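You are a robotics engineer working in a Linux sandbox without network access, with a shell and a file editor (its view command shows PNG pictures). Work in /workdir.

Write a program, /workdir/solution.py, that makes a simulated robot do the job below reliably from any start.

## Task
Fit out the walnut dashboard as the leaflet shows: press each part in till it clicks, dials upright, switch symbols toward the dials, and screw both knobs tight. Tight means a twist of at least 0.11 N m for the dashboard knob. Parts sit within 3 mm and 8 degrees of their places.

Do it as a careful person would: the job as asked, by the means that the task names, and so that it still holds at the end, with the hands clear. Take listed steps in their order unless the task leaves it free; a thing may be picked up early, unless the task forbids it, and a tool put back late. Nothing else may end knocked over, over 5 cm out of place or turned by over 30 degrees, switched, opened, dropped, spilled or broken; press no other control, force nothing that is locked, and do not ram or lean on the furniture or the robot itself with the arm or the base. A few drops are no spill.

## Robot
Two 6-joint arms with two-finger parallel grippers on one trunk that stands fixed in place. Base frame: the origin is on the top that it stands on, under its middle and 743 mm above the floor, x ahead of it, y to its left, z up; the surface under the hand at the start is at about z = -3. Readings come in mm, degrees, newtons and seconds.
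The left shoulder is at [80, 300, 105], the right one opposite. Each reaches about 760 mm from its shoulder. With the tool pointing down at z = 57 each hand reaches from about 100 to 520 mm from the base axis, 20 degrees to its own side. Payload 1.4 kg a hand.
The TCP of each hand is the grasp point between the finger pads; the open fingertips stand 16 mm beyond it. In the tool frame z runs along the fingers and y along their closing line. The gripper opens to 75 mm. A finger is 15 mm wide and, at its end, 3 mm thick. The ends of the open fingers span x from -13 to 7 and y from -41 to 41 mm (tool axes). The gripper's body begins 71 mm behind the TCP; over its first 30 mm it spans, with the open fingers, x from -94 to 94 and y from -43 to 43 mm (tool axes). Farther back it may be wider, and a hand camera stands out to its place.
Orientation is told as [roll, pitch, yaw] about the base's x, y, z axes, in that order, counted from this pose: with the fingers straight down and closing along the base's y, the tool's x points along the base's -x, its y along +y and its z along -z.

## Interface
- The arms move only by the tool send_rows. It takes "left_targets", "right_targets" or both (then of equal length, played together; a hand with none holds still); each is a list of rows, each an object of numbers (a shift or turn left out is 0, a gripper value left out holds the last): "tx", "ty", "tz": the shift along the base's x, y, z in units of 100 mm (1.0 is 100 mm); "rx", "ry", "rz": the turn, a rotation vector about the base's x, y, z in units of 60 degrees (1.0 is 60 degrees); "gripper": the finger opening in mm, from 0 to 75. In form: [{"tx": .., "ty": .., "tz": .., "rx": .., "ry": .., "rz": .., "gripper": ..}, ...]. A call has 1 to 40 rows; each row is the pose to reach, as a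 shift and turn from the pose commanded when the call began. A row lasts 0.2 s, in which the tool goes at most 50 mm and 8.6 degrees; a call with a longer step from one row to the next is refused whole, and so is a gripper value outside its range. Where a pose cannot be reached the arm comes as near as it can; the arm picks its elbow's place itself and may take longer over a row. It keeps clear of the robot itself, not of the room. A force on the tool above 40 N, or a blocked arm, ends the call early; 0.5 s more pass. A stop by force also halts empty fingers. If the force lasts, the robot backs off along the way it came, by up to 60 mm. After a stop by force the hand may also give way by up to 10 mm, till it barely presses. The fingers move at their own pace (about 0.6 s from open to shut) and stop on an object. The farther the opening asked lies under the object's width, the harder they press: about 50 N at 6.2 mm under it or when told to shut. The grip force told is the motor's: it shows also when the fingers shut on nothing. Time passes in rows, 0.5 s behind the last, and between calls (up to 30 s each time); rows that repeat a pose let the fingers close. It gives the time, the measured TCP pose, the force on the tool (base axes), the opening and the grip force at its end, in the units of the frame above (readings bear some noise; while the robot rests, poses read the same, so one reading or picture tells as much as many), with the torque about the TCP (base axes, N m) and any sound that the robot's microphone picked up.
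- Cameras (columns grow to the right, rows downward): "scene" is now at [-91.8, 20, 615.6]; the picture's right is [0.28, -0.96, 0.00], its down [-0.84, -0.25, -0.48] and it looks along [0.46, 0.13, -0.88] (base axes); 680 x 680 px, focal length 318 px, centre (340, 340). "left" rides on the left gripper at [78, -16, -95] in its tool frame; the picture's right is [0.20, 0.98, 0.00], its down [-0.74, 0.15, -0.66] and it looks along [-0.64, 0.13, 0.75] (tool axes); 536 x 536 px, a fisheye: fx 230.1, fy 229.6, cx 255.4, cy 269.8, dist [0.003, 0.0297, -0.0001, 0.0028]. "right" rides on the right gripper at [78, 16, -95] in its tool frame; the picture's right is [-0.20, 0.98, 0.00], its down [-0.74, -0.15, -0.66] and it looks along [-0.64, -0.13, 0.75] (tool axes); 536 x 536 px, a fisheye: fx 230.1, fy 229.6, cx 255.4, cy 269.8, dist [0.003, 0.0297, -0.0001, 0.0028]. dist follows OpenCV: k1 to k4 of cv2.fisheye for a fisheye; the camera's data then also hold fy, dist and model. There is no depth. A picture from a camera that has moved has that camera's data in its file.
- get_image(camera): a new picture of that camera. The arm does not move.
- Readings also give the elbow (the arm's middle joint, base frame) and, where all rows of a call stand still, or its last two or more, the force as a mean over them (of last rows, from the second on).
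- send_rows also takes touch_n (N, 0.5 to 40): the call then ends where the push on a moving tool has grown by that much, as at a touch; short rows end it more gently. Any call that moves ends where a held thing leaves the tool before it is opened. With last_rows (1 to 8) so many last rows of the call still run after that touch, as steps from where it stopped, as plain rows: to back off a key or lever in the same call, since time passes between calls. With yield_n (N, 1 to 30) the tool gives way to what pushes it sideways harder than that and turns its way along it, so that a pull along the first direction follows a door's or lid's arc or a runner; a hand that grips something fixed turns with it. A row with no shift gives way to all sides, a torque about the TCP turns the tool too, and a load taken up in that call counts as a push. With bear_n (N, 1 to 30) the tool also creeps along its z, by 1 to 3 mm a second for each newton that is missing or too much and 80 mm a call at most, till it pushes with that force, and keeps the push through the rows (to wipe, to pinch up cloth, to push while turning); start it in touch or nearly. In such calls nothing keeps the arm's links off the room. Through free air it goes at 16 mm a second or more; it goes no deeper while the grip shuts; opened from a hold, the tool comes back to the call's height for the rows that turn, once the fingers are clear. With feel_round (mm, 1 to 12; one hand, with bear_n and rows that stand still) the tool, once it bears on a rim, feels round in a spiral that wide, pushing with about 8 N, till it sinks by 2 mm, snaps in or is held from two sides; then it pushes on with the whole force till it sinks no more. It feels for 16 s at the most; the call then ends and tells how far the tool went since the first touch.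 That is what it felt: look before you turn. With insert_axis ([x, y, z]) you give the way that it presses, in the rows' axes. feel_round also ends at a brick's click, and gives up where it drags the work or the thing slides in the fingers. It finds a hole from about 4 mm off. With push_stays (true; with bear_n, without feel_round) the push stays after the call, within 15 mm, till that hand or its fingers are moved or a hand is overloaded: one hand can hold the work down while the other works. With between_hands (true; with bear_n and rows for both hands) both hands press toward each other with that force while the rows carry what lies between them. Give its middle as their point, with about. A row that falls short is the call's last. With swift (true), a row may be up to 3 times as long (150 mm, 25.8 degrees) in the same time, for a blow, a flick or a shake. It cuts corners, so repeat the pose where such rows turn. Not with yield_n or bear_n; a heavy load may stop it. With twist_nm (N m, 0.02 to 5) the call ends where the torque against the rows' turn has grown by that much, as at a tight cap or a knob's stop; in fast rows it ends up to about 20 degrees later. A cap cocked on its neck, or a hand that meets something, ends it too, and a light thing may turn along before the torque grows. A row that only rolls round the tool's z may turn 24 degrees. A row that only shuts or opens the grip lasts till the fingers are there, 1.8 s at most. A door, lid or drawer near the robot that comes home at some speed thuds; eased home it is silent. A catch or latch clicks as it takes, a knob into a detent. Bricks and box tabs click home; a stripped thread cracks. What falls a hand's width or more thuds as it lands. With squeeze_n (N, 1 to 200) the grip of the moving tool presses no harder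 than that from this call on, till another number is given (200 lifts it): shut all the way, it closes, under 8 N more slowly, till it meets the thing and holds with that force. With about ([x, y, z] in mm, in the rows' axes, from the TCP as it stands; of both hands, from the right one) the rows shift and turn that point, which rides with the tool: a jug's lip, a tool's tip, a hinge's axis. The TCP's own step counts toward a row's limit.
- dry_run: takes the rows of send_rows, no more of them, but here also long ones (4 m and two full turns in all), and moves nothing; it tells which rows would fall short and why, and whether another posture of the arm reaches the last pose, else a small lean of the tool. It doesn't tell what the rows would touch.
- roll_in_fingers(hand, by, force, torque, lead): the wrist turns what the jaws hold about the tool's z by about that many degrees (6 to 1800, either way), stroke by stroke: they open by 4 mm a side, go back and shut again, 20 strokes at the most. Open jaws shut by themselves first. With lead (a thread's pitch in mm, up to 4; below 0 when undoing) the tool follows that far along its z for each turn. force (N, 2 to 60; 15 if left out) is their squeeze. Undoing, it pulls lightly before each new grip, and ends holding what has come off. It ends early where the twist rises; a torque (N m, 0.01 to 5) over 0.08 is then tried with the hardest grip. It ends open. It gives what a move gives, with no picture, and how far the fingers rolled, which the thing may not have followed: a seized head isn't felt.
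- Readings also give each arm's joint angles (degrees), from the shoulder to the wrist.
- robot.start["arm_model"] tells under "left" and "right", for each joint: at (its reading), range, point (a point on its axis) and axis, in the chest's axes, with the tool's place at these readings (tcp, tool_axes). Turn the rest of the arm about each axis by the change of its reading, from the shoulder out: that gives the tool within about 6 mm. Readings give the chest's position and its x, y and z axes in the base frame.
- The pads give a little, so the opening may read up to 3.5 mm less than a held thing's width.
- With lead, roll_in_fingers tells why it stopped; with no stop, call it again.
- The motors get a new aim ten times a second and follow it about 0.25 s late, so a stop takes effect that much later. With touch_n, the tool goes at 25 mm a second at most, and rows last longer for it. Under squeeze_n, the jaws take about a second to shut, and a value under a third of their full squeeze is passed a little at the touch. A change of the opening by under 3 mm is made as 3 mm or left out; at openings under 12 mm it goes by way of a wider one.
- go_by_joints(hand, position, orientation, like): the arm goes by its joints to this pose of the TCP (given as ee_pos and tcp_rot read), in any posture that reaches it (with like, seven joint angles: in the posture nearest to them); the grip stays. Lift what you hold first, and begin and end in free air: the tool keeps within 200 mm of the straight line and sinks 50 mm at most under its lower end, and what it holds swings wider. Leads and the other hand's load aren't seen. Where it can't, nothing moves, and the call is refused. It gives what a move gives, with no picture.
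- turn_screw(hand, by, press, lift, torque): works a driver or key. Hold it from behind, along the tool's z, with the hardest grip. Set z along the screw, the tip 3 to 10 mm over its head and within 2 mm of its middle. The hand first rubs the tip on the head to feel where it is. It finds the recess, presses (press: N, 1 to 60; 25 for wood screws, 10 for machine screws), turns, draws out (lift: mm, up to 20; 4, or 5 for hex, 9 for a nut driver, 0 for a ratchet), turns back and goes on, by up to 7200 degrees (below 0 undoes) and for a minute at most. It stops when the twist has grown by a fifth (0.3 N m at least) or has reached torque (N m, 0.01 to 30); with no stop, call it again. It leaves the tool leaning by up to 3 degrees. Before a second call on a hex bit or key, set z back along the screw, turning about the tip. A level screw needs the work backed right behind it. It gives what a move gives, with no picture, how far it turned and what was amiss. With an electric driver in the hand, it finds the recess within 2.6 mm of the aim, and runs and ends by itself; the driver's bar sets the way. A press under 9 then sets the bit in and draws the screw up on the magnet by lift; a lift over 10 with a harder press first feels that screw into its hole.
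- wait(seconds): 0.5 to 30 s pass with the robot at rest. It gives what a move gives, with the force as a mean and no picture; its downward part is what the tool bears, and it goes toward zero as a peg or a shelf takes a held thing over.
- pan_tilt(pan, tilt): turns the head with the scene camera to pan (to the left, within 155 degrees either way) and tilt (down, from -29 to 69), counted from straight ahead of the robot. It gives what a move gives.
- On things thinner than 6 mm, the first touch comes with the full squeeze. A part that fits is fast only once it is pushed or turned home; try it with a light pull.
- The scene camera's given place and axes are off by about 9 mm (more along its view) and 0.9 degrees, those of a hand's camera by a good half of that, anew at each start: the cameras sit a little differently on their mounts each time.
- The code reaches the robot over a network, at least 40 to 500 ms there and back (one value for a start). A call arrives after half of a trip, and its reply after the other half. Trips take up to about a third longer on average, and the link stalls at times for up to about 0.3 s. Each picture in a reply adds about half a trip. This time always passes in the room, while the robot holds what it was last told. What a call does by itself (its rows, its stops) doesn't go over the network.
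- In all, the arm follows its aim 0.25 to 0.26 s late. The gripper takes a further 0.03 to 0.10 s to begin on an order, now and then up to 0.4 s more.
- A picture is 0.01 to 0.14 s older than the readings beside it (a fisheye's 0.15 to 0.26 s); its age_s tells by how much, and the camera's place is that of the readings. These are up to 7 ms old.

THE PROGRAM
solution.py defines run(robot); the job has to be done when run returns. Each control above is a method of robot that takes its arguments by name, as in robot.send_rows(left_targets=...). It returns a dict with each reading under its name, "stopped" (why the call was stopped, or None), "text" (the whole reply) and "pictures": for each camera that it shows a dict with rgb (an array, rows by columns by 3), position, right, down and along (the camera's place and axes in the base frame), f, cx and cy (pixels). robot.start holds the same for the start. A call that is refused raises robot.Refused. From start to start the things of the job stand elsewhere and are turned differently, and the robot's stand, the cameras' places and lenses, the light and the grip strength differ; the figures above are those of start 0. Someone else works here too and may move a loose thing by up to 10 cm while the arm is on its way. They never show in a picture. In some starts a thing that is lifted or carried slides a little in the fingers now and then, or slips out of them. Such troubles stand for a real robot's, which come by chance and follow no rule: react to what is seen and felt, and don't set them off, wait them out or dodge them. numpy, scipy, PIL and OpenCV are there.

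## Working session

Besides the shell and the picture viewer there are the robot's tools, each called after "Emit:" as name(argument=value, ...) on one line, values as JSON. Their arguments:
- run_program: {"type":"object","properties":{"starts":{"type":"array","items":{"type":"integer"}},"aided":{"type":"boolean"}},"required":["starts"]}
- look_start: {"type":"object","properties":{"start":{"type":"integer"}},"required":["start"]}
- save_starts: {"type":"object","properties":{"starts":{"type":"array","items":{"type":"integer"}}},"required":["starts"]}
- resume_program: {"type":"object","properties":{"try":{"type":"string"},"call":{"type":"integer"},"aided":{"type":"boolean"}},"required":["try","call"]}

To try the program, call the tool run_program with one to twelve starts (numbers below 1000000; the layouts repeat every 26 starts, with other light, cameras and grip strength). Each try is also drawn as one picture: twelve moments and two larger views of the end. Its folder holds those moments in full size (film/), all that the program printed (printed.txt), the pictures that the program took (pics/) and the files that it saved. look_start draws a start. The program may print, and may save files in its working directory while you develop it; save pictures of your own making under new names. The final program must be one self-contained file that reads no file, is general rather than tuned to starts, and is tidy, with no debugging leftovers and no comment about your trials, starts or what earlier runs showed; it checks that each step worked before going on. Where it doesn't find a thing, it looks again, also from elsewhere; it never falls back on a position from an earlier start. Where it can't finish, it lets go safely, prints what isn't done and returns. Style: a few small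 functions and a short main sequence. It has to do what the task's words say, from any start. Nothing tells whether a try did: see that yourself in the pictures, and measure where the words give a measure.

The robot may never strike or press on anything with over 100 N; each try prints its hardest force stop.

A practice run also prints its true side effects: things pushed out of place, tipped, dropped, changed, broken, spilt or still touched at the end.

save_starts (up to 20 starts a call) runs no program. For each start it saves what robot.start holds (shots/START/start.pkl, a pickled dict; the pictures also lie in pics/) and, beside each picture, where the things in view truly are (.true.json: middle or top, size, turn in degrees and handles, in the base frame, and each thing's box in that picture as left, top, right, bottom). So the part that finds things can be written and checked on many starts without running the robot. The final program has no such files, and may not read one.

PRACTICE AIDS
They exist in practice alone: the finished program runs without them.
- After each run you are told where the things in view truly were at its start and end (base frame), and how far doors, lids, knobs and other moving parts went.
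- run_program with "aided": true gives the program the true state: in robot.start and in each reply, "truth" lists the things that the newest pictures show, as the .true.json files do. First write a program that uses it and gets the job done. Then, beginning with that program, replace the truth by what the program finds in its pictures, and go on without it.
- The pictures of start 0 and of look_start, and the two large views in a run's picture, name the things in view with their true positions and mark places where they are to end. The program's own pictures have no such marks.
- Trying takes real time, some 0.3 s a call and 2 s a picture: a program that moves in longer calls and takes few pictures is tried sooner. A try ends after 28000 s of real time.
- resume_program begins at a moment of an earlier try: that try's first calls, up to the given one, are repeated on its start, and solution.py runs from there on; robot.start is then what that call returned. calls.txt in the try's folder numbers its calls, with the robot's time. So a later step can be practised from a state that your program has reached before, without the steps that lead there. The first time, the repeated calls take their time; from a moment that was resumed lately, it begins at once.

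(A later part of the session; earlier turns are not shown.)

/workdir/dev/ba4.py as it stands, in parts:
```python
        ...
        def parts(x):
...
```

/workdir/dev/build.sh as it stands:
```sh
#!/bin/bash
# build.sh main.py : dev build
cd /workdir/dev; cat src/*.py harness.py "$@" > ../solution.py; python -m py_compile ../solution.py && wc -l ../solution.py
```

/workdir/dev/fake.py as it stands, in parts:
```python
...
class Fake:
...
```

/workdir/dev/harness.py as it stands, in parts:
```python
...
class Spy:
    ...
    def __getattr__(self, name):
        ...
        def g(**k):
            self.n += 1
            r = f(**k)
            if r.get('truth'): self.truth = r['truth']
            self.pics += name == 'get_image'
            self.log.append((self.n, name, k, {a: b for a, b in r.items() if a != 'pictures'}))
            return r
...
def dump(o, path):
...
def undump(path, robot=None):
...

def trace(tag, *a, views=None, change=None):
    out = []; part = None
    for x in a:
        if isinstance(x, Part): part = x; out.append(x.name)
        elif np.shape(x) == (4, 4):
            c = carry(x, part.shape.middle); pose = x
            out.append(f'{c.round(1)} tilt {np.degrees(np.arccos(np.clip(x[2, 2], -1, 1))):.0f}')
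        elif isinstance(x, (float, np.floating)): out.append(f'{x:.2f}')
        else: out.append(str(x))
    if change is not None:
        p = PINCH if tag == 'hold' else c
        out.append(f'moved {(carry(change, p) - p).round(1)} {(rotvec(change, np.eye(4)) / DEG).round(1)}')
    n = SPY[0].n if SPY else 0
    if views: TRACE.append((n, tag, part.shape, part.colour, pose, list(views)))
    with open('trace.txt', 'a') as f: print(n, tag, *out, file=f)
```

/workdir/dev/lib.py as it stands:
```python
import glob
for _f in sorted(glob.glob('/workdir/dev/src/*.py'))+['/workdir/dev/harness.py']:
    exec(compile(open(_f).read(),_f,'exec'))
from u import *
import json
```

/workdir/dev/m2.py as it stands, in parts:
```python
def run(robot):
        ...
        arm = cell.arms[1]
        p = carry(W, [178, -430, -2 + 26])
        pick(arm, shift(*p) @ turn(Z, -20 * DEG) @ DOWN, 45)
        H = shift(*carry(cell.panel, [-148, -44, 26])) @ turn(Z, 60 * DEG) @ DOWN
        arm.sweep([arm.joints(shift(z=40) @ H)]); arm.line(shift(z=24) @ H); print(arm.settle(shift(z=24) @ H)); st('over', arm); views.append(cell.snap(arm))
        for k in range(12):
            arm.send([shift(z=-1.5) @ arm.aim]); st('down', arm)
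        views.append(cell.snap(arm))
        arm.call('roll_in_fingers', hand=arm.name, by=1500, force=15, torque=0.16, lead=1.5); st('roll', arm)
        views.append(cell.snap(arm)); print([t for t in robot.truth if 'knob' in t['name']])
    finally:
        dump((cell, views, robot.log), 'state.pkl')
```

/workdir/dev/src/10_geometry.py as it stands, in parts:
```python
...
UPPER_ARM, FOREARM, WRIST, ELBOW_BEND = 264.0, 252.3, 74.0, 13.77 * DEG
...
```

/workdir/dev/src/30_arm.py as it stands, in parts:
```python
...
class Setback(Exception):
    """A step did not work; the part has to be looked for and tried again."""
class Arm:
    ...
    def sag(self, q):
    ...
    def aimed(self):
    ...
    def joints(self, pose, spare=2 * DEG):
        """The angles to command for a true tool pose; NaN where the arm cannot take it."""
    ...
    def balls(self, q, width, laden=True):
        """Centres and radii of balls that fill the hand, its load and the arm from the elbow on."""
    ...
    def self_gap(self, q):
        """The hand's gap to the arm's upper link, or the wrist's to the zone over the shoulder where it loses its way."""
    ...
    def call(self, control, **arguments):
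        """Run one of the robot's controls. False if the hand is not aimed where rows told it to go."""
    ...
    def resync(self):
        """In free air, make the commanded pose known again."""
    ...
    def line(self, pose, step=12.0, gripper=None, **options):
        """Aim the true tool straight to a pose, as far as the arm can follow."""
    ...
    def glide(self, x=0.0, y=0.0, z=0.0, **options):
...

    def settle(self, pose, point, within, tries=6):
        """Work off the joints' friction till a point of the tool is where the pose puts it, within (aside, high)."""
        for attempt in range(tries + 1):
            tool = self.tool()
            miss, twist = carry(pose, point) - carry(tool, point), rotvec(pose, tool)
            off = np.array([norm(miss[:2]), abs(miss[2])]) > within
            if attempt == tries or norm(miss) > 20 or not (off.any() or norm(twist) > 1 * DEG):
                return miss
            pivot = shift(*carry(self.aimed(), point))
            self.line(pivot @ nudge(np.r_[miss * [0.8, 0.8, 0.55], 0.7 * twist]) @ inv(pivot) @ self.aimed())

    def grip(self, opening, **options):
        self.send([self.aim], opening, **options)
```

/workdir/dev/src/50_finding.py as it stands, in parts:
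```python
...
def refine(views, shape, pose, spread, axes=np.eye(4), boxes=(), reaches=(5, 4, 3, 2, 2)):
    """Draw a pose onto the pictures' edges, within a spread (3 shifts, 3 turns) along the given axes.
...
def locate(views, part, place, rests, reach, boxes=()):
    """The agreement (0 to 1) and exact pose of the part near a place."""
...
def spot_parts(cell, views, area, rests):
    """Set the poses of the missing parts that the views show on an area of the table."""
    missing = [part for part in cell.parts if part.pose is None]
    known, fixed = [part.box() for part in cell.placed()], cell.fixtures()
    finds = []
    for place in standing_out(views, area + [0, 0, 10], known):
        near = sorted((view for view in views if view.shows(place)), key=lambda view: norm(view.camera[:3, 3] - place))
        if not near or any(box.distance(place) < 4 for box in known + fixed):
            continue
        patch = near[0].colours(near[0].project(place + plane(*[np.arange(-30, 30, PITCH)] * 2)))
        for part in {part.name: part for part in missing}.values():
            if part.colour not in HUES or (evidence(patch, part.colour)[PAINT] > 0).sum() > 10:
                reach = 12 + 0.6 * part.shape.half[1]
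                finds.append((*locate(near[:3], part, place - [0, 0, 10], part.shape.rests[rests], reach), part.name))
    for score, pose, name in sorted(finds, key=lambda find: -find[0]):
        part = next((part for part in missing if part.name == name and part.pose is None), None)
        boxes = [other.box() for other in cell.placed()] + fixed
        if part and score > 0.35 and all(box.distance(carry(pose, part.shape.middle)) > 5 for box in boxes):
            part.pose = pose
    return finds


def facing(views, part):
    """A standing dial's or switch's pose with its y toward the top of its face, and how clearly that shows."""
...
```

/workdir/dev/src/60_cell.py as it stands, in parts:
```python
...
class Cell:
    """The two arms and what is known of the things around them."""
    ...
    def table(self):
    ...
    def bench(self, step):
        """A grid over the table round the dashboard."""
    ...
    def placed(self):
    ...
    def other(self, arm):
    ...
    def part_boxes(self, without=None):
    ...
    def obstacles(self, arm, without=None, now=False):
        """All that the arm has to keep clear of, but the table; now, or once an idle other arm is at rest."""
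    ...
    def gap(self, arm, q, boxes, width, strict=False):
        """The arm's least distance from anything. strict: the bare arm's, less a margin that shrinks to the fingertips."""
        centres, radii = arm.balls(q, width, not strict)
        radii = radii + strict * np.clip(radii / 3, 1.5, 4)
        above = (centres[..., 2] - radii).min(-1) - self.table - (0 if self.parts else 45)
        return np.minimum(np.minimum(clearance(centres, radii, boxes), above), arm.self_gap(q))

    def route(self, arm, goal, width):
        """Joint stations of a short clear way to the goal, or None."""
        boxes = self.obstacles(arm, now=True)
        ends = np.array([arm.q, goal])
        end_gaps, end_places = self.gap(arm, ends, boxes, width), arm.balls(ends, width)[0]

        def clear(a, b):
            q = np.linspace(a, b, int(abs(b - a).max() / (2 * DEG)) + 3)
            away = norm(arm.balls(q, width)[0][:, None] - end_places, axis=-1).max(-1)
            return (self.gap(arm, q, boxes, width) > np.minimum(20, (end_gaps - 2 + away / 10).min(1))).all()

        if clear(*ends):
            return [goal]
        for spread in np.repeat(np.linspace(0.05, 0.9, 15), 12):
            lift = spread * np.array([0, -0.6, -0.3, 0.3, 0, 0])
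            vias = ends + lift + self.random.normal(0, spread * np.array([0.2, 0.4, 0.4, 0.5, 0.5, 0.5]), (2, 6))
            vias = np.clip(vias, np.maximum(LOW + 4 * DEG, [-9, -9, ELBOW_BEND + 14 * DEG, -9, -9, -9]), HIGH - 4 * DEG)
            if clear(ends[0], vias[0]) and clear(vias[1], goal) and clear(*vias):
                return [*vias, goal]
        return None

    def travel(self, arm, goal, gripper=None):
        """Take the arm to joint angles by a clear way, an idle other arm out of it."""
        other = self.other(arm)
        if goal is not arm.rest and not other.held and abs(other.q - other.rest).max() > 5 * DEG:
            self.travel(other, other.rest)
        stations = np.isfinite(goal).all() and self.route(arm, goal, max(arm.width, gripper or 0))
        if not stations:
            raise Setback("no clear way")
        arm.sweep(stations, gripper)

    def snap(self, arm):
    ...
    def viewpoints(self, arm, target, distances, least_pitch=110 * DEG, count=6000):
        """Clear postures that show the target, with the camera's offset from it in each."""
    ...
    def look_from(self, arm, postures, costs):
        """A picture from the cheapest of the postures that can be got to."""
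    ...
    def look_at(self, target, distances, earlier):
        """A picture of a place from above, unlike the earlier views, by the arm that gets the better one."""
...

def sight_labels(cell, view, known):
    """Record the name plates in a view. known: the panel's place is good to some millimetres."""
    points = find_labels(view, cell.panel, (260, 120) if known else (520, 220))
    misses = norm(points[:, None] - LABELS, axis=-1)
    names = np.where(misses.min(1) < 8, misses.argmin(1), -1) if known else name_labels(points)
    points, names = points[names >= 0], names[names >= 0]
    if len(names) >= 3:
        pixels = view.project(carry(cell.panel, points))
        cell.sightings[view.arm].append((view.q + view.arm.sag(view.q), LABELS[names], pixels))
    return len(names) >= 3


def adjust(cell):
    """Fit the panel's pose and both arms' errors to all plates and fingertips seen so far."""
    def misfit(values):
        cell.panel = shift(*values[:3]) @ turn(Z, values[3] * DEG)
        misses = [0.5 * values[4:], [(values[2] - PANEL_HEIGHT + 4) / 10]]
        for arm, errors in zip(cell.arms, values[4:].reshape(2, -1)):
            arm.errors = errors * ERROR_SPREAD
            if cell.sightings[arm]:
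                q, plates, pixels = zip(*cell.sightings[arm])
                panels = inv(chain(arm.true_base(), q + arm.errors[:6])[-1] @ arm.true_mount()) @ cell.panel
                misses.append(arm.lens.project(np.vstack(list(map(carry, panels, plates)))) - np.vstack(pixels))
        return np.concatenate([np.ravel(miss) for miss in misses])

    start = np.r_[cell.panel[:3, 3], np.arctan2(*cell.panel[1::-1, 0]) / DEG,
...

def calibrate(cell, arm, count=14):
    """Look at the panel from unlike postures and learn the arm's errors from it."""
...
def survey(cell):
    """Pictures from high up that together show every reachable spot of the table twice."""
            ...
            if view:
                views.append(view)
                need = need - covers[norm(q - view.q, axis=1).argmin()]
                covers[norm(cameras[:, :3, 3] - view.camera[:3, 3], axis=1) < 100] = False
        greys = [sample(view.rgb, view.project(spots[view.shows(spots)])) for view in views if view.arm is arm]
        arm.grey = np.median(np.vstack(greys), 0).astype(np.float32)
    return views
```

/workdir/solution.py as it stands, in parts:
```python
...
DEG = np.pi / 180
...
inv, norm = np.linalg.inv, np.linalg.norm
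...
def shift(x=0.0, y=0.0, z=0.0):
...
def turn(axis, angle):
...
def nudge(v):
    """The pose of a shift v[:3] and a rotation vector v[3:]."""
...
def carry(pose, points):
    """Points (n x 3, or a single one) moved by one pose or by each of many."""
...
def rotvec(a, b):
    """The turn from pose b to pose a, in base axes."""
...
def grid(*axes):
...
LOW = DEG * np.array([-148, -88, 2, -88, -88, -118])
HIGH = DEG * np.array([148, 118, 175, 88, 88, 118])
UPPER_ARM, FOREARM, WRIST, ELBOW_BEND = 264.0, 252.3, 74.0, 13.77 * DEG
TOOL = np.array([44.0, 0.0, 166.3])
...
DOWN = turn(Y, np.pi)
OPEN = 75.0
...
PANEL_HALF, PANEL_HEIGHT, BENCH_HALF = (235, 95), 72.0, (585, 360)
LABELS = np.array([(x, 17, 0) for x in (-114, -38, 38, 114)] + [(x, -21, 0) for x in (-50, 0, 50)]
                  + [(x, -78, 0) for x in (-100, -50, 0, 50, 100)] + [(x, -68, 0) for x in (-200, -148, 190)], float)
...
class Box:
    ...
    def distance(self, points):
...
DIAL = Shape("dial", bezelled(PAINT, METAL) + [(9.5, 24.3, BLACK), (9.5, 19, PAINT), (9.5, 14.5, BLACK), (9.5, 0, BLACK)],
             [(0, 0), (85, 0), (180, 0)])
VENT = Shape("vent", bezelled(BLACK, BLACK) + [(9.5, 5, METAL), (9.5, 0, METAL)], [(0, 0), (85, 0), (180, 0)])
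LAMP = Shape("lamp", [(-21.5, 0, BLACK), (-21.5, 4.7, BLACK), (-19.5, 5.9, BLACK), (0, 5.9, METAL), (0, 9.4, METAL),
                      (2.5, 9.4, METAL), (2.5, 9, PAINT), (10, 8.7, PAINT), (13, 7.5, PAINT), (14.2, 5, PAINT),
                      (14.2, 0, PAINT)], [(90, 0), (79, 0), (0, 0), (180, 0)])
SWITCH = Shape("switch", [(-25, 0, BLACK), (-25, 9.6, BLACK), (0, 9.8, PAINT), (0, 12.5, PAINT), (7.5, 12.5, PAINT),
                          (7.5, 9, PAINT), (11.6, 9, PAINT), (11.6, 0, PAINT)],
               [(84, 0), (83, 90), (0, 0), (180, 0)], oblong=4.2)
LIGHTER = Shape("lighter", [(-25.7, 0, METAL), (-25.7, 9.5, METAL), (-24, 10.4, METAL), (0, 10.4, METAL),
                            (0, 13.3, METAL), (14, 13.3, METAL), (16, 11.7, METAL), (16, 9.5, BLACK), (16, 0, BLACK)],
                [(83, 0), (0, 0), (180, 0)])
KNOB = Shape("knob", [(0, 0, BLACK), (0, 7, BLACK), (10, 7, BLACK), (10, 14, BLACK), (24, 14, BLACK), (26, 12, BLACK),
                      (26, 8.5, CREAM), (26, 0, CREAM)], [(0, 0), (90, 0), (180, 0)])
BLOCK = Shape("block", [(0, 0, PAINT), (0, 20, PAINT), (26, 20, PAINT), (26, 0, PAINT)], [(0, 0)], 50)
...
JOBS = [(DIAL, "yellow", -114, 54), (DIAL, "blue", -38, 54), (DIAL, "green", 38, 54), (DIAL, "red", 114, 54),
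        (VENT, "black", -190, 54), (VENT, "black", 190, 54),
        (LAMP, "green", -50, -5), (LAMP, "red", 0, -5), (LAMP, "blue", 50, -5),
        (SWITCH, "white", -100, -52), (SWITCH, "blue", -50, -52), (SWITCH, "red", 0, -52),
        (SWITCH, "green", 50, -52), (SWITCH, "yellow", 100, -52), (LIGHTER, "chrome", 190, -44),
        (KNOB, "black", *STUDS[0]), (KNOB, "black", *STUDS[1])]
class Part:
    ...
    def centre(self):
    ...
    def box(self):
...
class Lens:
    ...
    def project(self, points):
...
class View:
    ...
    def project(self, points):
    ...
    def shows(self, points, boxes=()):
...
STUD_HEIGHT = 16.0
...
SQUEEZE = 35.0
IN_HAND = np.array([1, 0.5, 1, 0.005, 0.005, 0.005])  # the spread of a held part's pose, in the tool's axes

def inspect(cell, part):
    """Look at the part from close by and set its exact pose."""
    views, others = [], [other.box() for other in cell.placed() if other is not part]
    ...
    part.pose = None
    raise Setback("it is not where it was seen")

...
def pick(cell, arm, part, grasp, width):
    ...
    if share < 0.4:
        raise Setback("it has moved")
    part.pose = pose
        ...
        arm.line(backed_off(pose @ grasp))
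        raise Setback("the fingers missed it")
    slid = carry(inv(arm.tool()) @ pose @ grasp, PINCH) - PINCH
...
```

```bash
cd /workdir/dev; cat > src/70_planning.py <<'E'
# ---------------------------------------------------------------- choosing grasps

PINCH, FINGERTIP = np.array([1.0, 0.0, 11.5]), np.array([2.0, 0.0, 16.0])  # where parts are held and pressed
GRIP_HEIGHT = {DIAL: 4.5, VENT: 4.5, LAMP: 5.5, SWITCH: 3.5, LIGHTER: 7.0, KNOB: 16.0}
FIT_LEAN = {DIAL: 41, VENT: 41, LAMP: 61, SWITCH: 25, LIGHTER: 25, KNOB: 1}  # degrees, of the hand over a hole
STANDOFF, PLAY = 35.0, 16.0  # how far off the hand stops first; how much wider than the part it opens
HOVER, DIP = 5.0, 10.0  # a part's height over its hole before it goes in; how deep it must go to stay


def grasps_of(shape):
    """The ways to hold a shape: tool poses in its frame, widths, and whether it can be fitted from them."""
    spin, pitch = DEG * grid(range(0, 360, 90 if shape.oblong else 15), range(-180, 180, 4)).T
    pinch = DOWN @ shift(*-PINCH * [shape is not KNOB, 1, 1])
    by_head = shift(z=GRIP_HEIGHT[shape]) @ turn(Z, spin) @ turn(Y, pitch) @ pinch
    by_stem = shift(z=shape.bottom + 6 - GRIP_HEIGHT[shape]) @ by_head
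    by_ends = shift(*shape.middle) @ turn(Z, pitch) @ turn(X, spin) @ pinch
    low, endwise = abs(pitch) > 120 * DEG, abs(np.sin(spin)) > 0.999
    longer = 2 * (shape.oblong or 0) * abs(np.cos(spin))
    widths = np.r_[2 * shape.half[0] + longer[~low], 2 * shape.r[2] + longer[low], [2 * shape.half[2]] * endwise.sum()]
    fitting = np.zeros(len(widths), bool)
    fitting[:(~low).sum()] = abs(pitch[~low]) < FIT_LEAN[shape] * DEG
    return np.concatenate([by_head[~low], by_stem[low], by_ends[endwise]]), widths, fitting


def backed_off(tools):
    """Where the hand stands before it closes in on a part, and after it has let go."""
    way = np.array([0, 0, 0.5]) - 0.5 * tools[..., :3, 2]
    return shift(*np.moveaxis(STANDOFF * way, -1, 0)) @ tools


def entry(shape):
    """How far over its seat a part first meets its hole or stud."""
    return STUD_HEIGHT if shape is KNOB else -shape.bottom


def hand_costs(cell, arm, part, tools, openings, usable=True):
    """How awkward each tool pose is for the arm, with the fingers that far open; infinite where it won't do."""
    costs = np.full(tools.shape[:-2], np.inf)
    usable = usable & (tools[..., 2, 2] < -0.3) & (abs(tools[..., 2, 1]) < 0.3)
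    tools, openings = tools[usable], np.broadcast_to(np.minimum(np.round(openings), OPEN), costs.shape)[usable]
    q, q_off = arm.joints(tools), arm.joints(backed_off(tools))
    gaps, boxes = np.where(np.isfinite(q[:, 0] + q_off[:, 0]), np.inf, 0), cell.obstacles(arm, part)
    for opening, angles in itertools.product(np.unique(openings), (q, q_off)):
        left = (gaps > 0) & (openings == opening)
        gaps[left] = np.minimum(gaps[left], cell.gap(arm, angles[left], boxes, opening, strict=True))
    limit = np.minimum(q - LOW, HIGH - q).min(1) / DEG
    costs[usable] = np.where(gaps > 0, 1 + tools[:, 2, 2] + 3 * abs(tools[:, 2, 1]) + np.exp(-gaps / 3) + 2 / limit
                             + 0.1 * abs(q[:, 5]) + 0.1 * abs(q[:, 2] - 100 * DEG), np.inf)
    return costs


def free_spots(cell, part, count):
    """Random resting poses of the part on bare table."""
    spots = cell.bench(15)[5:-5, 5:-5].reshape(-1, 3)
    room = np.min([box.distance(spots) for box in cell.obstacles(cell.arms[0], part)], 0)
    reach = np.array([norm((spots - arm.base[:3, 3])[:, :2], axis=1) for arm in cell.arms])
    liking = (room > part.shape.half[1] + 14) * (abs(reach.min(0) - 335) < 165) * (1 + 5 * (reach.max(0) < 560))
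    spots = cell.random.choice(spots, count, p=liking / liking.sum())
    rests = [rest for rest in part.shape.rests if rest[2, 2] > -0.5 and (rest[2, 2] > 0.9 or part.pose[2, 2] < 0.9)]
    return shift(*spots.T) @ turn(Z, cell.random.uniform(-np.pi, np.pi, count)) @ cell.random.choice(rests, count)


def plan(cell, part):
    """The part's next move, straight home or by way of the table: arm, grasp, width, goal, whether that is home."""
    grasps, widths, fitting = grasps_of(part.shape)
    keyed = part.shape in (DIAL, SWITCH)
    homes = cell.panel @ shift(*part.place) @ turn(Z, np.arange(0, 1 if keyed else 360, 15) * DEG)

    def costs(poses, usable=True):
        return np.array([hand_costs(cell, arm, part, poses[:, None] @ grasps, widths + PLAY, usable) for arm in cell.arms])

    take = costs(part.pose[None])
    fit = np.maximum(*(costs(shift(z=entry(part.shape) + height) @ homes, fitting) for height in (-DIP, HOVER)))
    goals, onward = homes, fit
    if (take + fit).min() > 4:
        spots = free_spots(cell, part, 150)
        goals, put = np.concatenate([homes, spots]), costs(spots)
        for _ in range(3):
            remaining = (put + onward.min(1, keepdims=True)).min((0, 2))
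            onward = np.concatenate([fit, put + 1.5 + remaining[:, None]], 1)
    total = take + onward
    total[:, :len(homes) * (keyed and part.pose[2, 2] < 0.9)] = np.inf
    if not np.isfinite(total.min()):
        raise Setback("no way to take it" if not np.isfinite(take.min()) else "no way to fit it")
    arm, goal, grasp = np.unravel_index(total.argmin(), total.shape)
    trace("plan", part, cell.arms[arm].name, total.min(), widths[grasp], lean(part.pose @ grasps[grasp]), lean(goals[goal] @ grasps[grasp]), goals[goal])
    return cell.arms[arm], grasps[grasp], widths[grasp], goals[goal], goal < len(homes)


E
cat > src/80_skills.py <<'E'
# ---------------------------------------------------------------- taking and putting down

SQUEEZE = 40.0


def search_table(cell):
    """Look over the whole table and set the poses of all loose parts anew."""
    views = survey(cell)
    for part in cell.parts:
        part.pose = part.pose if part.entered else None
    for rests in (slice(1), slice(None)):
        spot_parts(cell, views, cell.bench(4), rests)
    trace("survey", [part.name for part in cell.parts if part.pose is None], keep=views)


def inspect(cell, part):
    """Look at the part from close by and set its exact pose."""
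    views, place = [], np.r_[part.centre()[:2], cell.table]
    for _ in range(4):
        view = cell.look_at(part.centre(), (130, 220), views)
        if view is None:
            continue
        views.append(view)
        score, pose = locate(views[-2:], part, place, part.shape.rests, 20, cell.part_boxes(part))
        trace("inspect", part, score, pose, views=views)
        standing = pose[2, 2] > 0.9
        if score > 0.45 and (standing or len(views) > 1):
            part.pose, clear = pose, 1
            if part.shape in (DIAL, SWITCH) and standing:
                part.pose, clear = facing(views, part)
                trace("facing", part, clear, part.pose)
            if clear > 0.5:
                return
    part.decoys.append(place)
    part.pose = None
    raise Setback("it is not where it was seen")


def pick(cell, arm, part, grasp, width):
    """Close in on the part under the hand's camera, grip it and lift it."""
    opening, views = min(width + PLAY, OPEN), []
    cell.travel(arm, arm.joints(backed_off(part.pose @ grasp)), opening)
    pose = part.pose
    for station in (backed_off, lambda tool: shift(z=7) @ tool):
        arm.approach(station(pose @ grasp), PINCH, (1.5, 3))
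        views.append(cell.snap(arm))
        pose, share = refine(views, part.shape, pose, np.array([3, 3, 1.5, 0, 0, 0.02 * (pose[2, 2] < 0.9)]),
                             boxes=cell.part_boxes(part), reaches=(8, 6, 4, 3, 2, 2))
        trace("before", part, share, pose, views=views, change=pose @ inv(part.pose))
        if share < 0.4:
            arm.line(backed_off(part.pose @ grasp))
            raise Setback("it has moved")
    miss = arm.approach(pose @ grasp, PINCH, (0.8, 1))
    arm.grip(0, squeeze_n=SQUEEZE)
    trace("grip", part, miss, arm.width, width)
    if abs(arm.width + 1 - width) > 3:
        arm.grip(opening)
        arm.line(backed_off(pose @ grasp))
        raise Setback("the fingers missed it")
    slid = carry(inv(arm.tool()) @ pose @ grasp, PINCH) - PINCH
    arm.held, arm.hold = part, shift(slid[0], 0, slid[2]) @ inv(grasp)
    arm.line(backed_off(pose @ grasp))


def let_go(arm):
    arm.held.pose, arm.held = arm.tool() @ arm.hold, None
    arm.grip(arm.width + PLAY)
    arm.line(backed_off(arm.aimed()))


def put_down(cell, arm, goal):
    tool = goal @ inv(arm.hold)
    cell.travel(arm, arm.joints(backed_off(tool), 0))
    arm.approach(shift(z=8) @ tool, PINCH, (3, 3))
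    height = arm.lower(shift(z=-5) @ tool, PINCH, 4)
    trace("put", arm.held, height - 5, (arm.tool() - tool)[:3, 3])
    let_go(arm)


def set_aside(cell, arm):
    """Put what the hand holds on the table, however it lies in the fingers."""
    spots = free_spots(cell, arm.held, 3000)
    costs = hand_costs(cell, arm, arm.held, spots @ inv(arm.hold), arm.width + PLAY)
    if not np.isfinite(costs.min()):
        raise Setback("no place to put it")
    put_down(cell, arm, spots[costs.argmin()])


# ---------------------------------------------------------------- fitting

IN_HAND = np.array([2, 0.7, 2, 0.01, 0.1, 0.01])  # the spread of a held part's pose, in the tool's axes


def register(cell, view):
    """Correct a view's place by the name plates that it shows."""
    plates, pixels = named_labels(cell, view, True)
    spread, frame = np.array([1, 1, 1, 0.2 * DEG, 0.2 * DEG, 0.2 * DEG]), shift(*view.tool[:3, 3])

    def misfit(values):
        view.place(frame @ nudge(values * spread) @ inv(frame))
        return np.r_[np.ravel(view.project(carry(cell.panel, plates)) - pixels) / 0.5, values]

    values = optimize.least_squares(misfit, np.zeros(6), loss="soft_l1").x
    misfit(values)
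    trace("register", view.arm.name, len(plates), values)
    return view


def watch(cell, arm):
    """Bring the other hand's camera to where it sees the held part from the side; gives the arms that see it."""
    helper, tool = cell.other(arm), arm.tool()
    target = carry(tool @ arm.hold, [0, 0, arm.held.shape.bottom + 5])
    q, offsets = cell.viewpoints(helper, target, (140, 300), 60 * DEG, 20000)
    far = norm(offsets, axis=1)
    rays = offsets / far[:, None]
    centres, radii = arm.balls(arm.q, arm.width, laden=False)
    along = np.maximum(rays @ (centres - target).T, 0)
    hidden = (norm(centres - target - along[..., None] * rays[:, None], axis=-1) < radii + 0.1 * along).any(1)
    tight = cell.gap(helper, q, arm.boxes(), OPEN) < 35
    costs = far / 100 + 3 * abs(rays[:, 2] - 0.5) - 2 * abs(rays @ tool[:3, 1]) + 5 * hidden + 9 * tight
    trace("watch", len(q), *([costs.min(), offsets[costs.argmin()], abs(rays @ tool[:3, 1])[costs.argmin()]] if len(q) else []))
    return [arm, helper] if cell.look_from(helper, q, costs) else [arm]


def measure_hold(cell, arm, watchers):
    """Set the held part's pose in the hand. Gives the arm's error at this place, as a correction of tool poses."""
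    views = [register(cell, cell.snap(watcher)) for watcher in watchers]
    tool = views[0].tool
    guesses = tool @ shift(*PINCH) @ turn(Y, DEG * np.array([0, -10, 10])) @ shift(*-PINCH) @ arm.hold
    pose, share = max((refine(views, arm.held.shape, guess, IN_HAND, tool, cell.part_boxes()) for guess in guesses),
                      key=lambda fit: fit[1])
    trace("hold", arm.held, share, pose, views=views, change=inv(tool) @ pose @ inv(arm.hold), keep=guesses[0])
    arm.hold = inv(tool) @ pose
    return arm.tool() @ inv(tool)


def insert(cell, arm, seat):
    """Bring the held part into its hole or onto its stud."""
    shape = arm.held.shape
    mouth, foot = shift(z=entry(shape)) @ seat, [0, 0, shape.bottom]
    cell.travel(arm, arm.joints(shift(z=4 * HOVER) @ mouth @ inv(arm.hold), 0))
    arm.approach(shift(z=2 * HOVER) @ mouth @ inv(arm.hold), carry(arm.hold, foot), (2, 3))
    watchers = watch(cell, arm)
    for attempt in range(10):
        aside = 0.45 * np.sqrt(max(attempt - 1, 0)) * np.array([np.cos(2.4 * attempt), np.sin(2.4 * attempt)])
        for height, within in ((HOVER + 2, 0.8), (HOVER - 1, 0.3)):
            tool = shift(*aside) @ measure_hold(cell, arm, watchers) @ mouth @ inv(arm.hold)
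            miss = arm.approach(shift(z=height) @ tool, carry(arm.hold, foot), (within, 2))
        height = arm.lower(shift(z=-DIP) @ tool, carry(arm.hold, foot), 7)
        trace("peck", arm.held, attempt, miss, height - DIP, carry(inv(tool) @ arm.tool() @ arm.hold, foot) - carry(arm.hold, foot))
        if height < 4 or shape is KNOB:
            pose = inv(measure_hold(cell, arm, watchers) @ mouth) @ arm.tool() @ arm.hold
            trace("dipped", pose[:3, 3])
            if pose[2, 3] < -4 and norm(pose[:2, 3]) < 4 or shape is KNOB:
                return
        arm.line(shift(z=2 * HOVER) @ tool)
    raise Setback("it does not go in")


def sink(cell, arm):
    """Let the held part down its hole as far as the hand has room, and let go."""
    part, tool = arm.held, arm.tool()
    depths = np.arange(0, (inv(cell.panel) @ tool @ arm.hold)[2, 3] - 3)
    room = np.isfinite(hand_costs(cell, arm, part, shift(z=-depths) @ tool, arm.width + PLAY))
    height = arm.lower(shift(z=1 - room.cumprod().sum()) @ tool, PINCH, 7)
    trace("sink", part, len(depths), room.cumprod().sum(), height)
    let_go(arm)
    part.entered = True


def press(cell, part):
    """Push the part home with the shut fingertips, till it clicks."""
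    seat = cell.panel @ shift(*part.place)
    spin, pitch = DEG * grid(range(0, 360, 15), range(-32, 33, 4)).T
    tools = seat @ shift(z=part.shape.top) @ turn(Z, spin) @ turn(Y, pitch) @ DOWN @ shift(*-FINGERTIP)
    costs = np.array([hand_costs(cell, arm, part, tools, 0) for arm in cell.arms])
    costs += norm((carry(tools, -TOOL - [0, 0, WRIST]) - seat[:3, 3])[:, :2], axis=1) / 30
    which, best = np.unravel_index(costs.argmin(), costs.shape)
    arm, tool, proud = cell.arms[which], tools[best], (inv(seat) @ part.pose)[2, 3]
    cell.travel(arm, arm.joints(shift(z=proud + 20) @ tool, 0), 0)
    arm.approach(shift(z=proud + 5) @ tool, FINGERTIP, (1, 3))
    clicks, force = arm.clicks, arm.force[2]
    for _ in range(int(proud + 120) // 7):
        miss = carry(tool, FINGERTIP) - carry(arm.tool(), FINGERTIP)
        if arm.clicks > clicks or arm.force[2] > 34 or norm(miss[:2]) > 8 or not arm.glide(*miss[:2] / 2, -7):
            break
    trace("press", part, arm.name, costs.min(), arm.clicks - clicks, miss, (arm.tool() - arm.aimed())[2, 3], force, arm.force)
    arm.line(shift(z=30) @ tool)
    if arm.clicks == clicks:
        raise Setback("it did not click")
    part.pose, part.done = seat, True


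def screw(cell, arm):
    """Turn the held knob down its stud till it is tight."""
    part, arm.held = arm.held, None
    for _ in range(4):
        arm.call("roll_in_fingers", hand=arm.name, by=720, force=15, torque=0.16, lead=1.5)
        trace("screw", part, (inv(cell.panel) @ arm.tool() @ arm.hold)[:3, 3], arm.q / DEG, arm.width, text=True)
        if arm.reply["stopped"]:
            break
    arm.glide(z=40)
    part.pose, part.entered, part.done = cell.panel @ shift(*part.place), True, True


E
cat > src/90_main.py <<'E'
# ---------------------------------------------------------------- the job

def fit(cell, part):
    """Bring one part home, by way of the table where the hand has to take it anew."""
    while not part.entered:
        if part.pose is None:
            search_table(cell)
        if part.pose is None:
            raise Setback("it was not found")
        inspect(cell, part)
        arm, grasp, width, goal, home = plan(cell, part)
        pick(cell, arm, part, grasp, width)
        if not home:
            put_down(cell, arm, goal)
            continue
        insert(cell, arm, goal)
        (screw if part.shape is KNOB else sink)(cell, arm)
    if not part.done:
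        press(cell, part)


def empty_hands(cell):
    for arm in cell.arms:
        if arm.held and arm.width < 6:
            arm.held.pose, arm.held = None, None
        elif arm.held:
            set_aside(cell, arm)


def prepare(cell):
    """Lift the hands, find the dashboard and learn the arms' errors."""
    for arm in cell.arms:
        arm.resync()
        arm.line(shift(z=135 - arm.tool()[2, 3]) @ arm.tool())
    for arm in cell.arms:
        calibrate(cell, arm)
    cell.leaflet = cell.panel @ shift(0, 203, -PANEL_HEIGHT)


E
python - <<'E'
def sub(f,a,b,n=1):
    s=open('src/'+f).read(); assert s.count(a)>=1,(f,a); open('src/'+f,'w').write(s.replace(a,b) if n==0 else s.replace(a,b,n))
sub('30_arm.py','''    def settle(self, pose, point, within, tries=6):
        """Work off the joints' friction till a point of the tool is where the pose puts it, within (aside, high)."""
''','''    def approach(self, pose, point, within, tries=6):
        """Go to a near pose and work off the joints' friction till a point of the tool is there, within (aside, high)."""
        self.line(pose @ inv(self.tool()) @ self.aimed(), 8)
''')
sub('30_arm.py','''    def grip(self''','''    def lower(self, pose, point, lag):
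        """Let the tool down to a pose, or till it lags that far behind its aim. Gives the height that is left."""
        slack = (carry(self.tool(), point) - carry(self.aimed(), point))[2]
        for _ in range(30):
            miss = carry(pose, point) - carry(self.tool(), point)
            behind = (carry(self.tool(), point) - carry(self.aimed(), point))[2] - slack
            if miss[2] > -1 or behind > lag or not self.glide(*miss[:2] / 2, max(miss[2], -3)):
                break
        if behind > lag:
            self.glide(z=behind)
        return -miss[2]

    def grip(self''')
sub('60_cell.py','''def sight_labels(cell, view, known):
    """Record the name plates in a view. known: the panel's place is good to some millimetres."""
''','''def named_labels(cell, view, known):
    """The name plates in a view and their pixels. known: the panel's place is good to some millimetres."""
''')
sub('60_cell.py','''    points, names = points[names >= 0], names[names >= 0]
    if len(names) >= 3:
        pixels = view.project(carry(cell.panel, points))
        cell.sightings[view.arm].append((view.q + view.arm.sag(view.q), LABELS[names], pixels))
    return len(names) >= 3
''','''    return LABELS[names[names >= 0]], view.project(carry(cell.panel, points[names >= 0]))


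def sight_labels(cell, view, known):
    plates, pixels = named_labels(cell, view, known)
    if len(plates) >= 3:
        cell.sightings[view.arm].append((view.q + view.arm.sag(view.q), plates, pixels))
    return len(plates) >= 3
''')
sub('60_cell.py','all plates and fingertips seen','all plates seen')
sub('60_cell.py','''                views.append(view)
''','''                views.append(view)
                sight_labels(cell, view, True)
''')
sub('60_cell.py','''.astype(np.float32)
    return views''','''.astype(np.float32)
    adjust(cell)
    for view in views:
        view.place()
    return views''')
sub('60_cell.py','(0 if self.parts else 45)','(0 if self.placed() else 45)')
sub('50_finding.py','''                finds.append((*locate(near[:3], part, place - [0, 0, 10], part.shape.rests[rests], reach), part.name))
''','''                score, pose = locate(near[:3], part, place - [0, 0, 10], part.shape.rests[rests], reach)
                finds.append((score - 0.08 * sum(norm(decoy - place) < 40 for decoy in part.decoys), pose, part.name))
''')
sub('50_finding.py','[part.box() for part in cell.placed()], cell','cell.part_boxes(), cell')
sub('50_finding.py','[other.box() for other in cell.placed()] + fixed','cell.part_boxes() + fixed')
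s=open('harness.py').read(); i=s.index('def trace')
open('harness.py','w').write(s[:i]+'''lean = lambda T: int(np.degrees(np.arctan2(-T[2, 0], -T[2, 2])))


def trace(tag, *a, views=None, change=None, keep=None, text=False):
    out = []; part = None; pose = None
    for x in a:
        if isinstance(x, Part): part = x; out.append(x.name)
        elif np.shape(x) == (4, 4):
            c = carry(x, part.shape.middle); pose = x
            out.append(f'{c.round(1)} tilt {np.degrees(np.arccos(np.clip(x[2, 2], -1, 1))):.0f}')
        elif isinstance(x, (float, np.floating)): out.append(f'{x:.2f}')
        elif isinstance(x, np.ndarray): out.append(str(x.round(1)))
        else: out.append(str(x))
    if change is not None:
        p = PINCH if tag == 'hold' else c
        out.append(f'moved {(carry(change, p) - p).round(1)} {(rotvec(change, np.eye(4)) / DEG).round(1)}')
    n = SPY[0].n if SPY else 0
    if views or keep is not None:
        os.makedirs('tr', exist_ok=True)
        small = lambda V: [dict(rgb=v.rgb, field=v.field, arm=v.arm.name, q=v.q, tool=v.tool, camera=v.camera, screens=v.screens) for v in V]
        dump((n, tag, part and part.shape, part and part.colour, pose, small(views or keep), keep if views else None, SPY[0].truth if SPY else None), f'tr/{n:04d}_{tag}.pkl')
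    with open('trace.txt', 'a') as f: print(n, tag, ' '.join(' '.join(out).split()).replace('[ ', '['), file=f)
''')
s=open('harness.py').read()
s=s.replace('''            self.pics += name''','''            extra = [l for l in r.get('text', '').splitlines() if name != 'get_image' and not l.startswith(('left_', 'right_', 'chest', 'head', 't:', 'truth')) and 'allow a turn' not in l]
            if extra or r.get('stopped'): trace('!', name, r.get('stopped'), *[e[:260] for e in extra])
            self.pics += name''')
open('harness.py','w').write(s)
E
cat > m5.py <<'E'
def run(robot):
    robot = Spy(robot); cell = Cell(robot)
    try:
        prepare(cell)
        cell.parts = [Part(*job) for job in JOBS] + [Part(BLOCK, "wooden")]
        search_table(cell)
        for i in ORDER:
            part = cell.parts[i]
            dump(cell, f'c{robot.n:04d}.pkl'); trace('====', part, time.process_time())
            for attempt in range(4):
                try:
                    fit(cell, part)
                    break
                except Setback as e:
                    print(robot.n, part.name, e); trace('SETBACK', e)
                    empty_hands(cell)
        for arm in cell.arms: cell.travel(arm, arm.rest)
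        print('not done', [p.name for p in cell.parts[:17] if not p.done])
    finally:
        dump((cell, robot.log), 'state.pkl')
E
echo "ORDER = [0, 6, 9, 14, 15]" > o.py; ./build.sh m5.py o.py; python -m pyflakes ../solution.py 2>/dev/null
```

```text
1412 ../solution.py
```

```bash
cd /workdir/dev; cat > t10.py <<'E'
# offline smoke test of the skills with vision stubbed
from fake import *
import lib
n=int(sys.argv[1]); old,V=undump(f'S_011_start{n}.pkl')
robot=Spy(Fake(n)); cell=Cell(robot); cell.panel,cell.leaflet=old.panel,old.leaflet
for a,b in zip(cell.arms,old.arms): a.errors=b.errors; a.grey=b.grey
cell.parts=[Part(*j) for j in JOBS]+[Part(BLOCK,'wooden')]
for p,o in zip(cell.parts,old.parts): p.pose=o.pose
r0=lib.refine
lib.refine=lambda views,shape,pose,*a,**k:(r0(views,shape,pose,*a,**k) and pose,1)
lib.locate=lambda views,part,*a,**k:(1,part.pose); lib.facing=lambda v,p:(p.pose,1)
g0=Arm.grip; W=[0]
def grip(s,o,**k): g0(s,o or W[0]-1,**k)
Arm.grip=grip; p0=lib.pick
def pick(cell,arm,part,grasp,width): W[0]=width; p0(cell,arm,part,grasp,width)
lib.pick=pick; Fake.roll_in_fingers=lambda s,**k:dict(s.r,stopped='x')
os.chdir('/tmp'); open('trace.txt','w')
for a in cell.arms: a.line(shift(z=135 - a.tool()[2, 3]) @ a.tool())
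for i in map(int,sys.argv[2:]):
    t=time.time()
    try: fit(cell,cell.parts[i])
    except Setback as e: print(i,e)
    print(robot.n,robot.pics,robot._r.rows,time.time()-t)
E
python t10.py 1 0 6 9 15; grep -v "register\|hold\|before" /tmp/trace.txt
```

```text
0 it did not click
63 10 264 0.9023261070251465
6 no way to take it
89 16 408 7.239553689956665
9 no clear way
102 20 491 1.8867576122283936
132 30 646 0.7763800621032715
7 inspect yellow dial 1 [490.2 304.8 18. ] tilt 0
7 facing yellow dial 1 [490.2 304.8 18. ] tilt 0
7 plan yellow dial left 0.50 58.00 12 12 [391.9 333.8 56. ] tilt 0
15 grip yellow dial [0. 0. 0.] 57.00 58.00
18 watch 72 0.89 [-188.8 -122. 112.7] 0.89
31 peck yellow dial 0 [0.1 -0. -0. ] -10.00 [2.2 -0.1 9.8]
33 dipped [-0. -0.1 -10. ]
40 sink yellow dial 22 22 -0.00
62 press yellow dial left 0.45 0 [0.1 0. 104.1] 0.00 -1.10 [-0.8 -0.7 -1.1]
66 inspect green lamp 1 [532.2 -171.7 5.6] tilt 90
68 inspect green lamp 1 [532.2 -171.7 5.6] tilt 90
68 plan green lamp right 3.77 18.80 10 0 [291.5 -176.9 5. ] tilt 79
75 grip green lamp [0. 0. 0.] 17.80 18.80
83 put green lamp -4.99 [-0.1 -0.1 -5. ]
87 inspect green lamp 1 [291.3 -177. -0. ] tilt 79
89 inspect green lamp 1 [291.3 -177. -0. ] tilt 79
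91 inspect white switch 1 [528.6 -92.5 7.9] tilt 84
93 inspect white switch 1 [528.6 -92.5 7.9] tilt 84
93 plan white switch left 3.58 33.40 40 -43 [102. 132.9 14.5] tilt 0
101 grip white switch [0. -0. 0.] 32.40 33.40
104 inspect black knob 1 [310.1 -119.7 9.2] tilt 0
104 plan black knob left 0.63 28.00 0 0 [304.9 430.8 81.2] tilt 0
112 grip black knob [0.1 -0.1 0. ] 27.00 28.00
115 watch 32 1.36 [-54. -232.1 128.2] 0.71
128 peck black knob 0 [0. 0. -0.] -9.99 [0.1 -0. 10. ]
130 dipped [0.1 0. -10. ]
131 ! roll_in_fingers x
131 screw black knob [-200. -44.1 6. ] [27.3 12.5 97. 71.7 -0.4 4.4] 27.00
```

```bash
cd /workdir/dev; python - <<'E'
s=open('src/60_cell.py').read(); i=s.index('        if clear(*ends):'); j=s.index('    def travel')
open('src/60_cell.py','w').write(s[:i]+'''        if clear(*ends):
            return [goal]
        trees = [[[end]] for end in ends]
        lowest = np.maximum(LOW + 4 * DEG, [-9, -9, ELBOW_BEND + 14 * DEG, -9, -9, -9])
        for step in range(2000):
            own, opposite = trees[step % 2], trees[1 - step % 2]
            path = own[int(len(own) * self.random.uniform() ** 2)]
            stray = self.random.normal([0, -0.4, -0.3, 0.3, 0, 0], 0.5) * self.random.uniform(0, min(0.1 + step / 100, 0.8))
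            via = np.clip(path[-1] + stray + self.random.uniform(0, 0.4) ** 2 * (opposite[0][0] - path[-1]), lowest, HIGH - 4 * DEG)
            if clear(path[-1], via):
                own.append([*path, via])
                nearest = min(opposite, key=lambda path: norm(path[-1] - via))
                if clear(via, nearest[-1]):
                    way = own[-1] + nearest[::-1]
                    return way[-2::-1] if step % 2 else way[1:]
        return None

'''+s[j:])
s=open('t10.py').read()
s=s.replace("os.chdir(","d0=lib.put_down\ndef pd(cell,arm,goal): p=arm.held; d0(cell,arm,goal); p.pose=goal\nlib.put_down=pd\nR0=Cell.route; RT=[]\ndef rt(s,arm,goal,w):\n    t=time.time(); r=R0(s,arm,goal,w); RT.append((time.time()-t,len(r or [])))\n    if not r: print('NOROUTE',arm.name,arm.q/DEG,goal/DEG,s.gap(arm,np.array([arm.q,goal]),s.obstacles(arm,now=True),w),arm.self_gap(np.array([arm.q,goal])))\n    return r\nCell.route=rt; lib.register=lambda c,v:v; lib.refine=lambda views,shape,pose,*a,**k:(pose,1); lib.dump=lambda *a:0\nos.makedirs(f'/tmp/f{n}',exist_ok=True); os.chdir(f'/tmp/f{n}') or (")
s=s[:s.index('for i in map')]+'''t=time.time()
for i in list(map(int,sys.argv[2:])) or range(17):
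    p=cell.parts[i]
    if p.pose is None: continue
    try: fit(cell,p)
    except Setback as e:
        if 'click' not in str(e): print(n,p.name,e,p.centre())
        for a in cell.arms: a.held=None
    p.pose=cell.panel@shift(*p.place)
RT=np.array(RT); print(n,robot.n,robot.pics,robot._r.rows,time.time()-t,RT.max(0),np.bincount(RT[:,1].astype(int)))
'''
open('t10.py','w').write(s)
E
(for i in 1 2 4 6 7; do python t10.py $i; done > /tmp/a.txt 2>&1 &  for i in 8 9 12 13; do python t10.py $i; done > /tmp/b.txt 2>&1; wait); cat /tmp/a.txt /tmp/b.txt
```

```text
1 1206 228 5976 85.68431878089905 [0.4 9. ] [ 0 99 12 22 19  9 11  4  0  1]
2 1194 227 5995 81.82024621963501 [0.62 9.  ] [ 0 87 16 20 14 18  8  6  1  3]
4 white switch no way to fit it [133.64  87.04   7.72]
4 red switch no way to take it [ 25.67 -83.63   7.72]
4 1011 191 4996 80.94140005111694 [ 0.98 12.  ] [ 0 79  9 18 20  8  8  1  1  1  0  0  1]
6 1172 224 5619 82.1216287612915 [0.23 9.  ] [ 0 86 15 27 23  9  3  1  1  1]
7 red switch no way to take it [ 236.77 -405.53   11.07]
7 1066 204 5278 40.37128210067749 [ 0.43 10.  ] [ 0 85 16 18 17  9  4  3  1  0  1]
8 blue switch no way to take it [ 158.85 -386.63    9.26]
8 1033 197 5099 63.25615739822388 [0.32 7.  ] [ 0 83 10 26 12 10  8  3]
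9 green lamp no way to take it [432.41 112.12   3.71]
9 1167 222 5799 85.4834086894989 [0.36 7.  ] [ 0 80 13 38 16 13 12  1]
12 black knob no way to fit it [  98.09 -433.57   12.59]
12 1164 218 5754 99.44384765625 [0.26 7.  ] [ 0 77 17 22 19 14 12  6]
13 red lamp no way to take it [ 460.86 -256.12    6.11]
13 chrome lighter no way to take it [ 251.72 -378.52    9.3 ]
13 1057 203 5316 78.52585124969482 [0.7 8. ] [ 0 68 16 26 19 18  1  7  2]
```

```bash
cd /workdir/dev; ./build.sh m5.py o.py
```

```text
1419 ../solution.py
```

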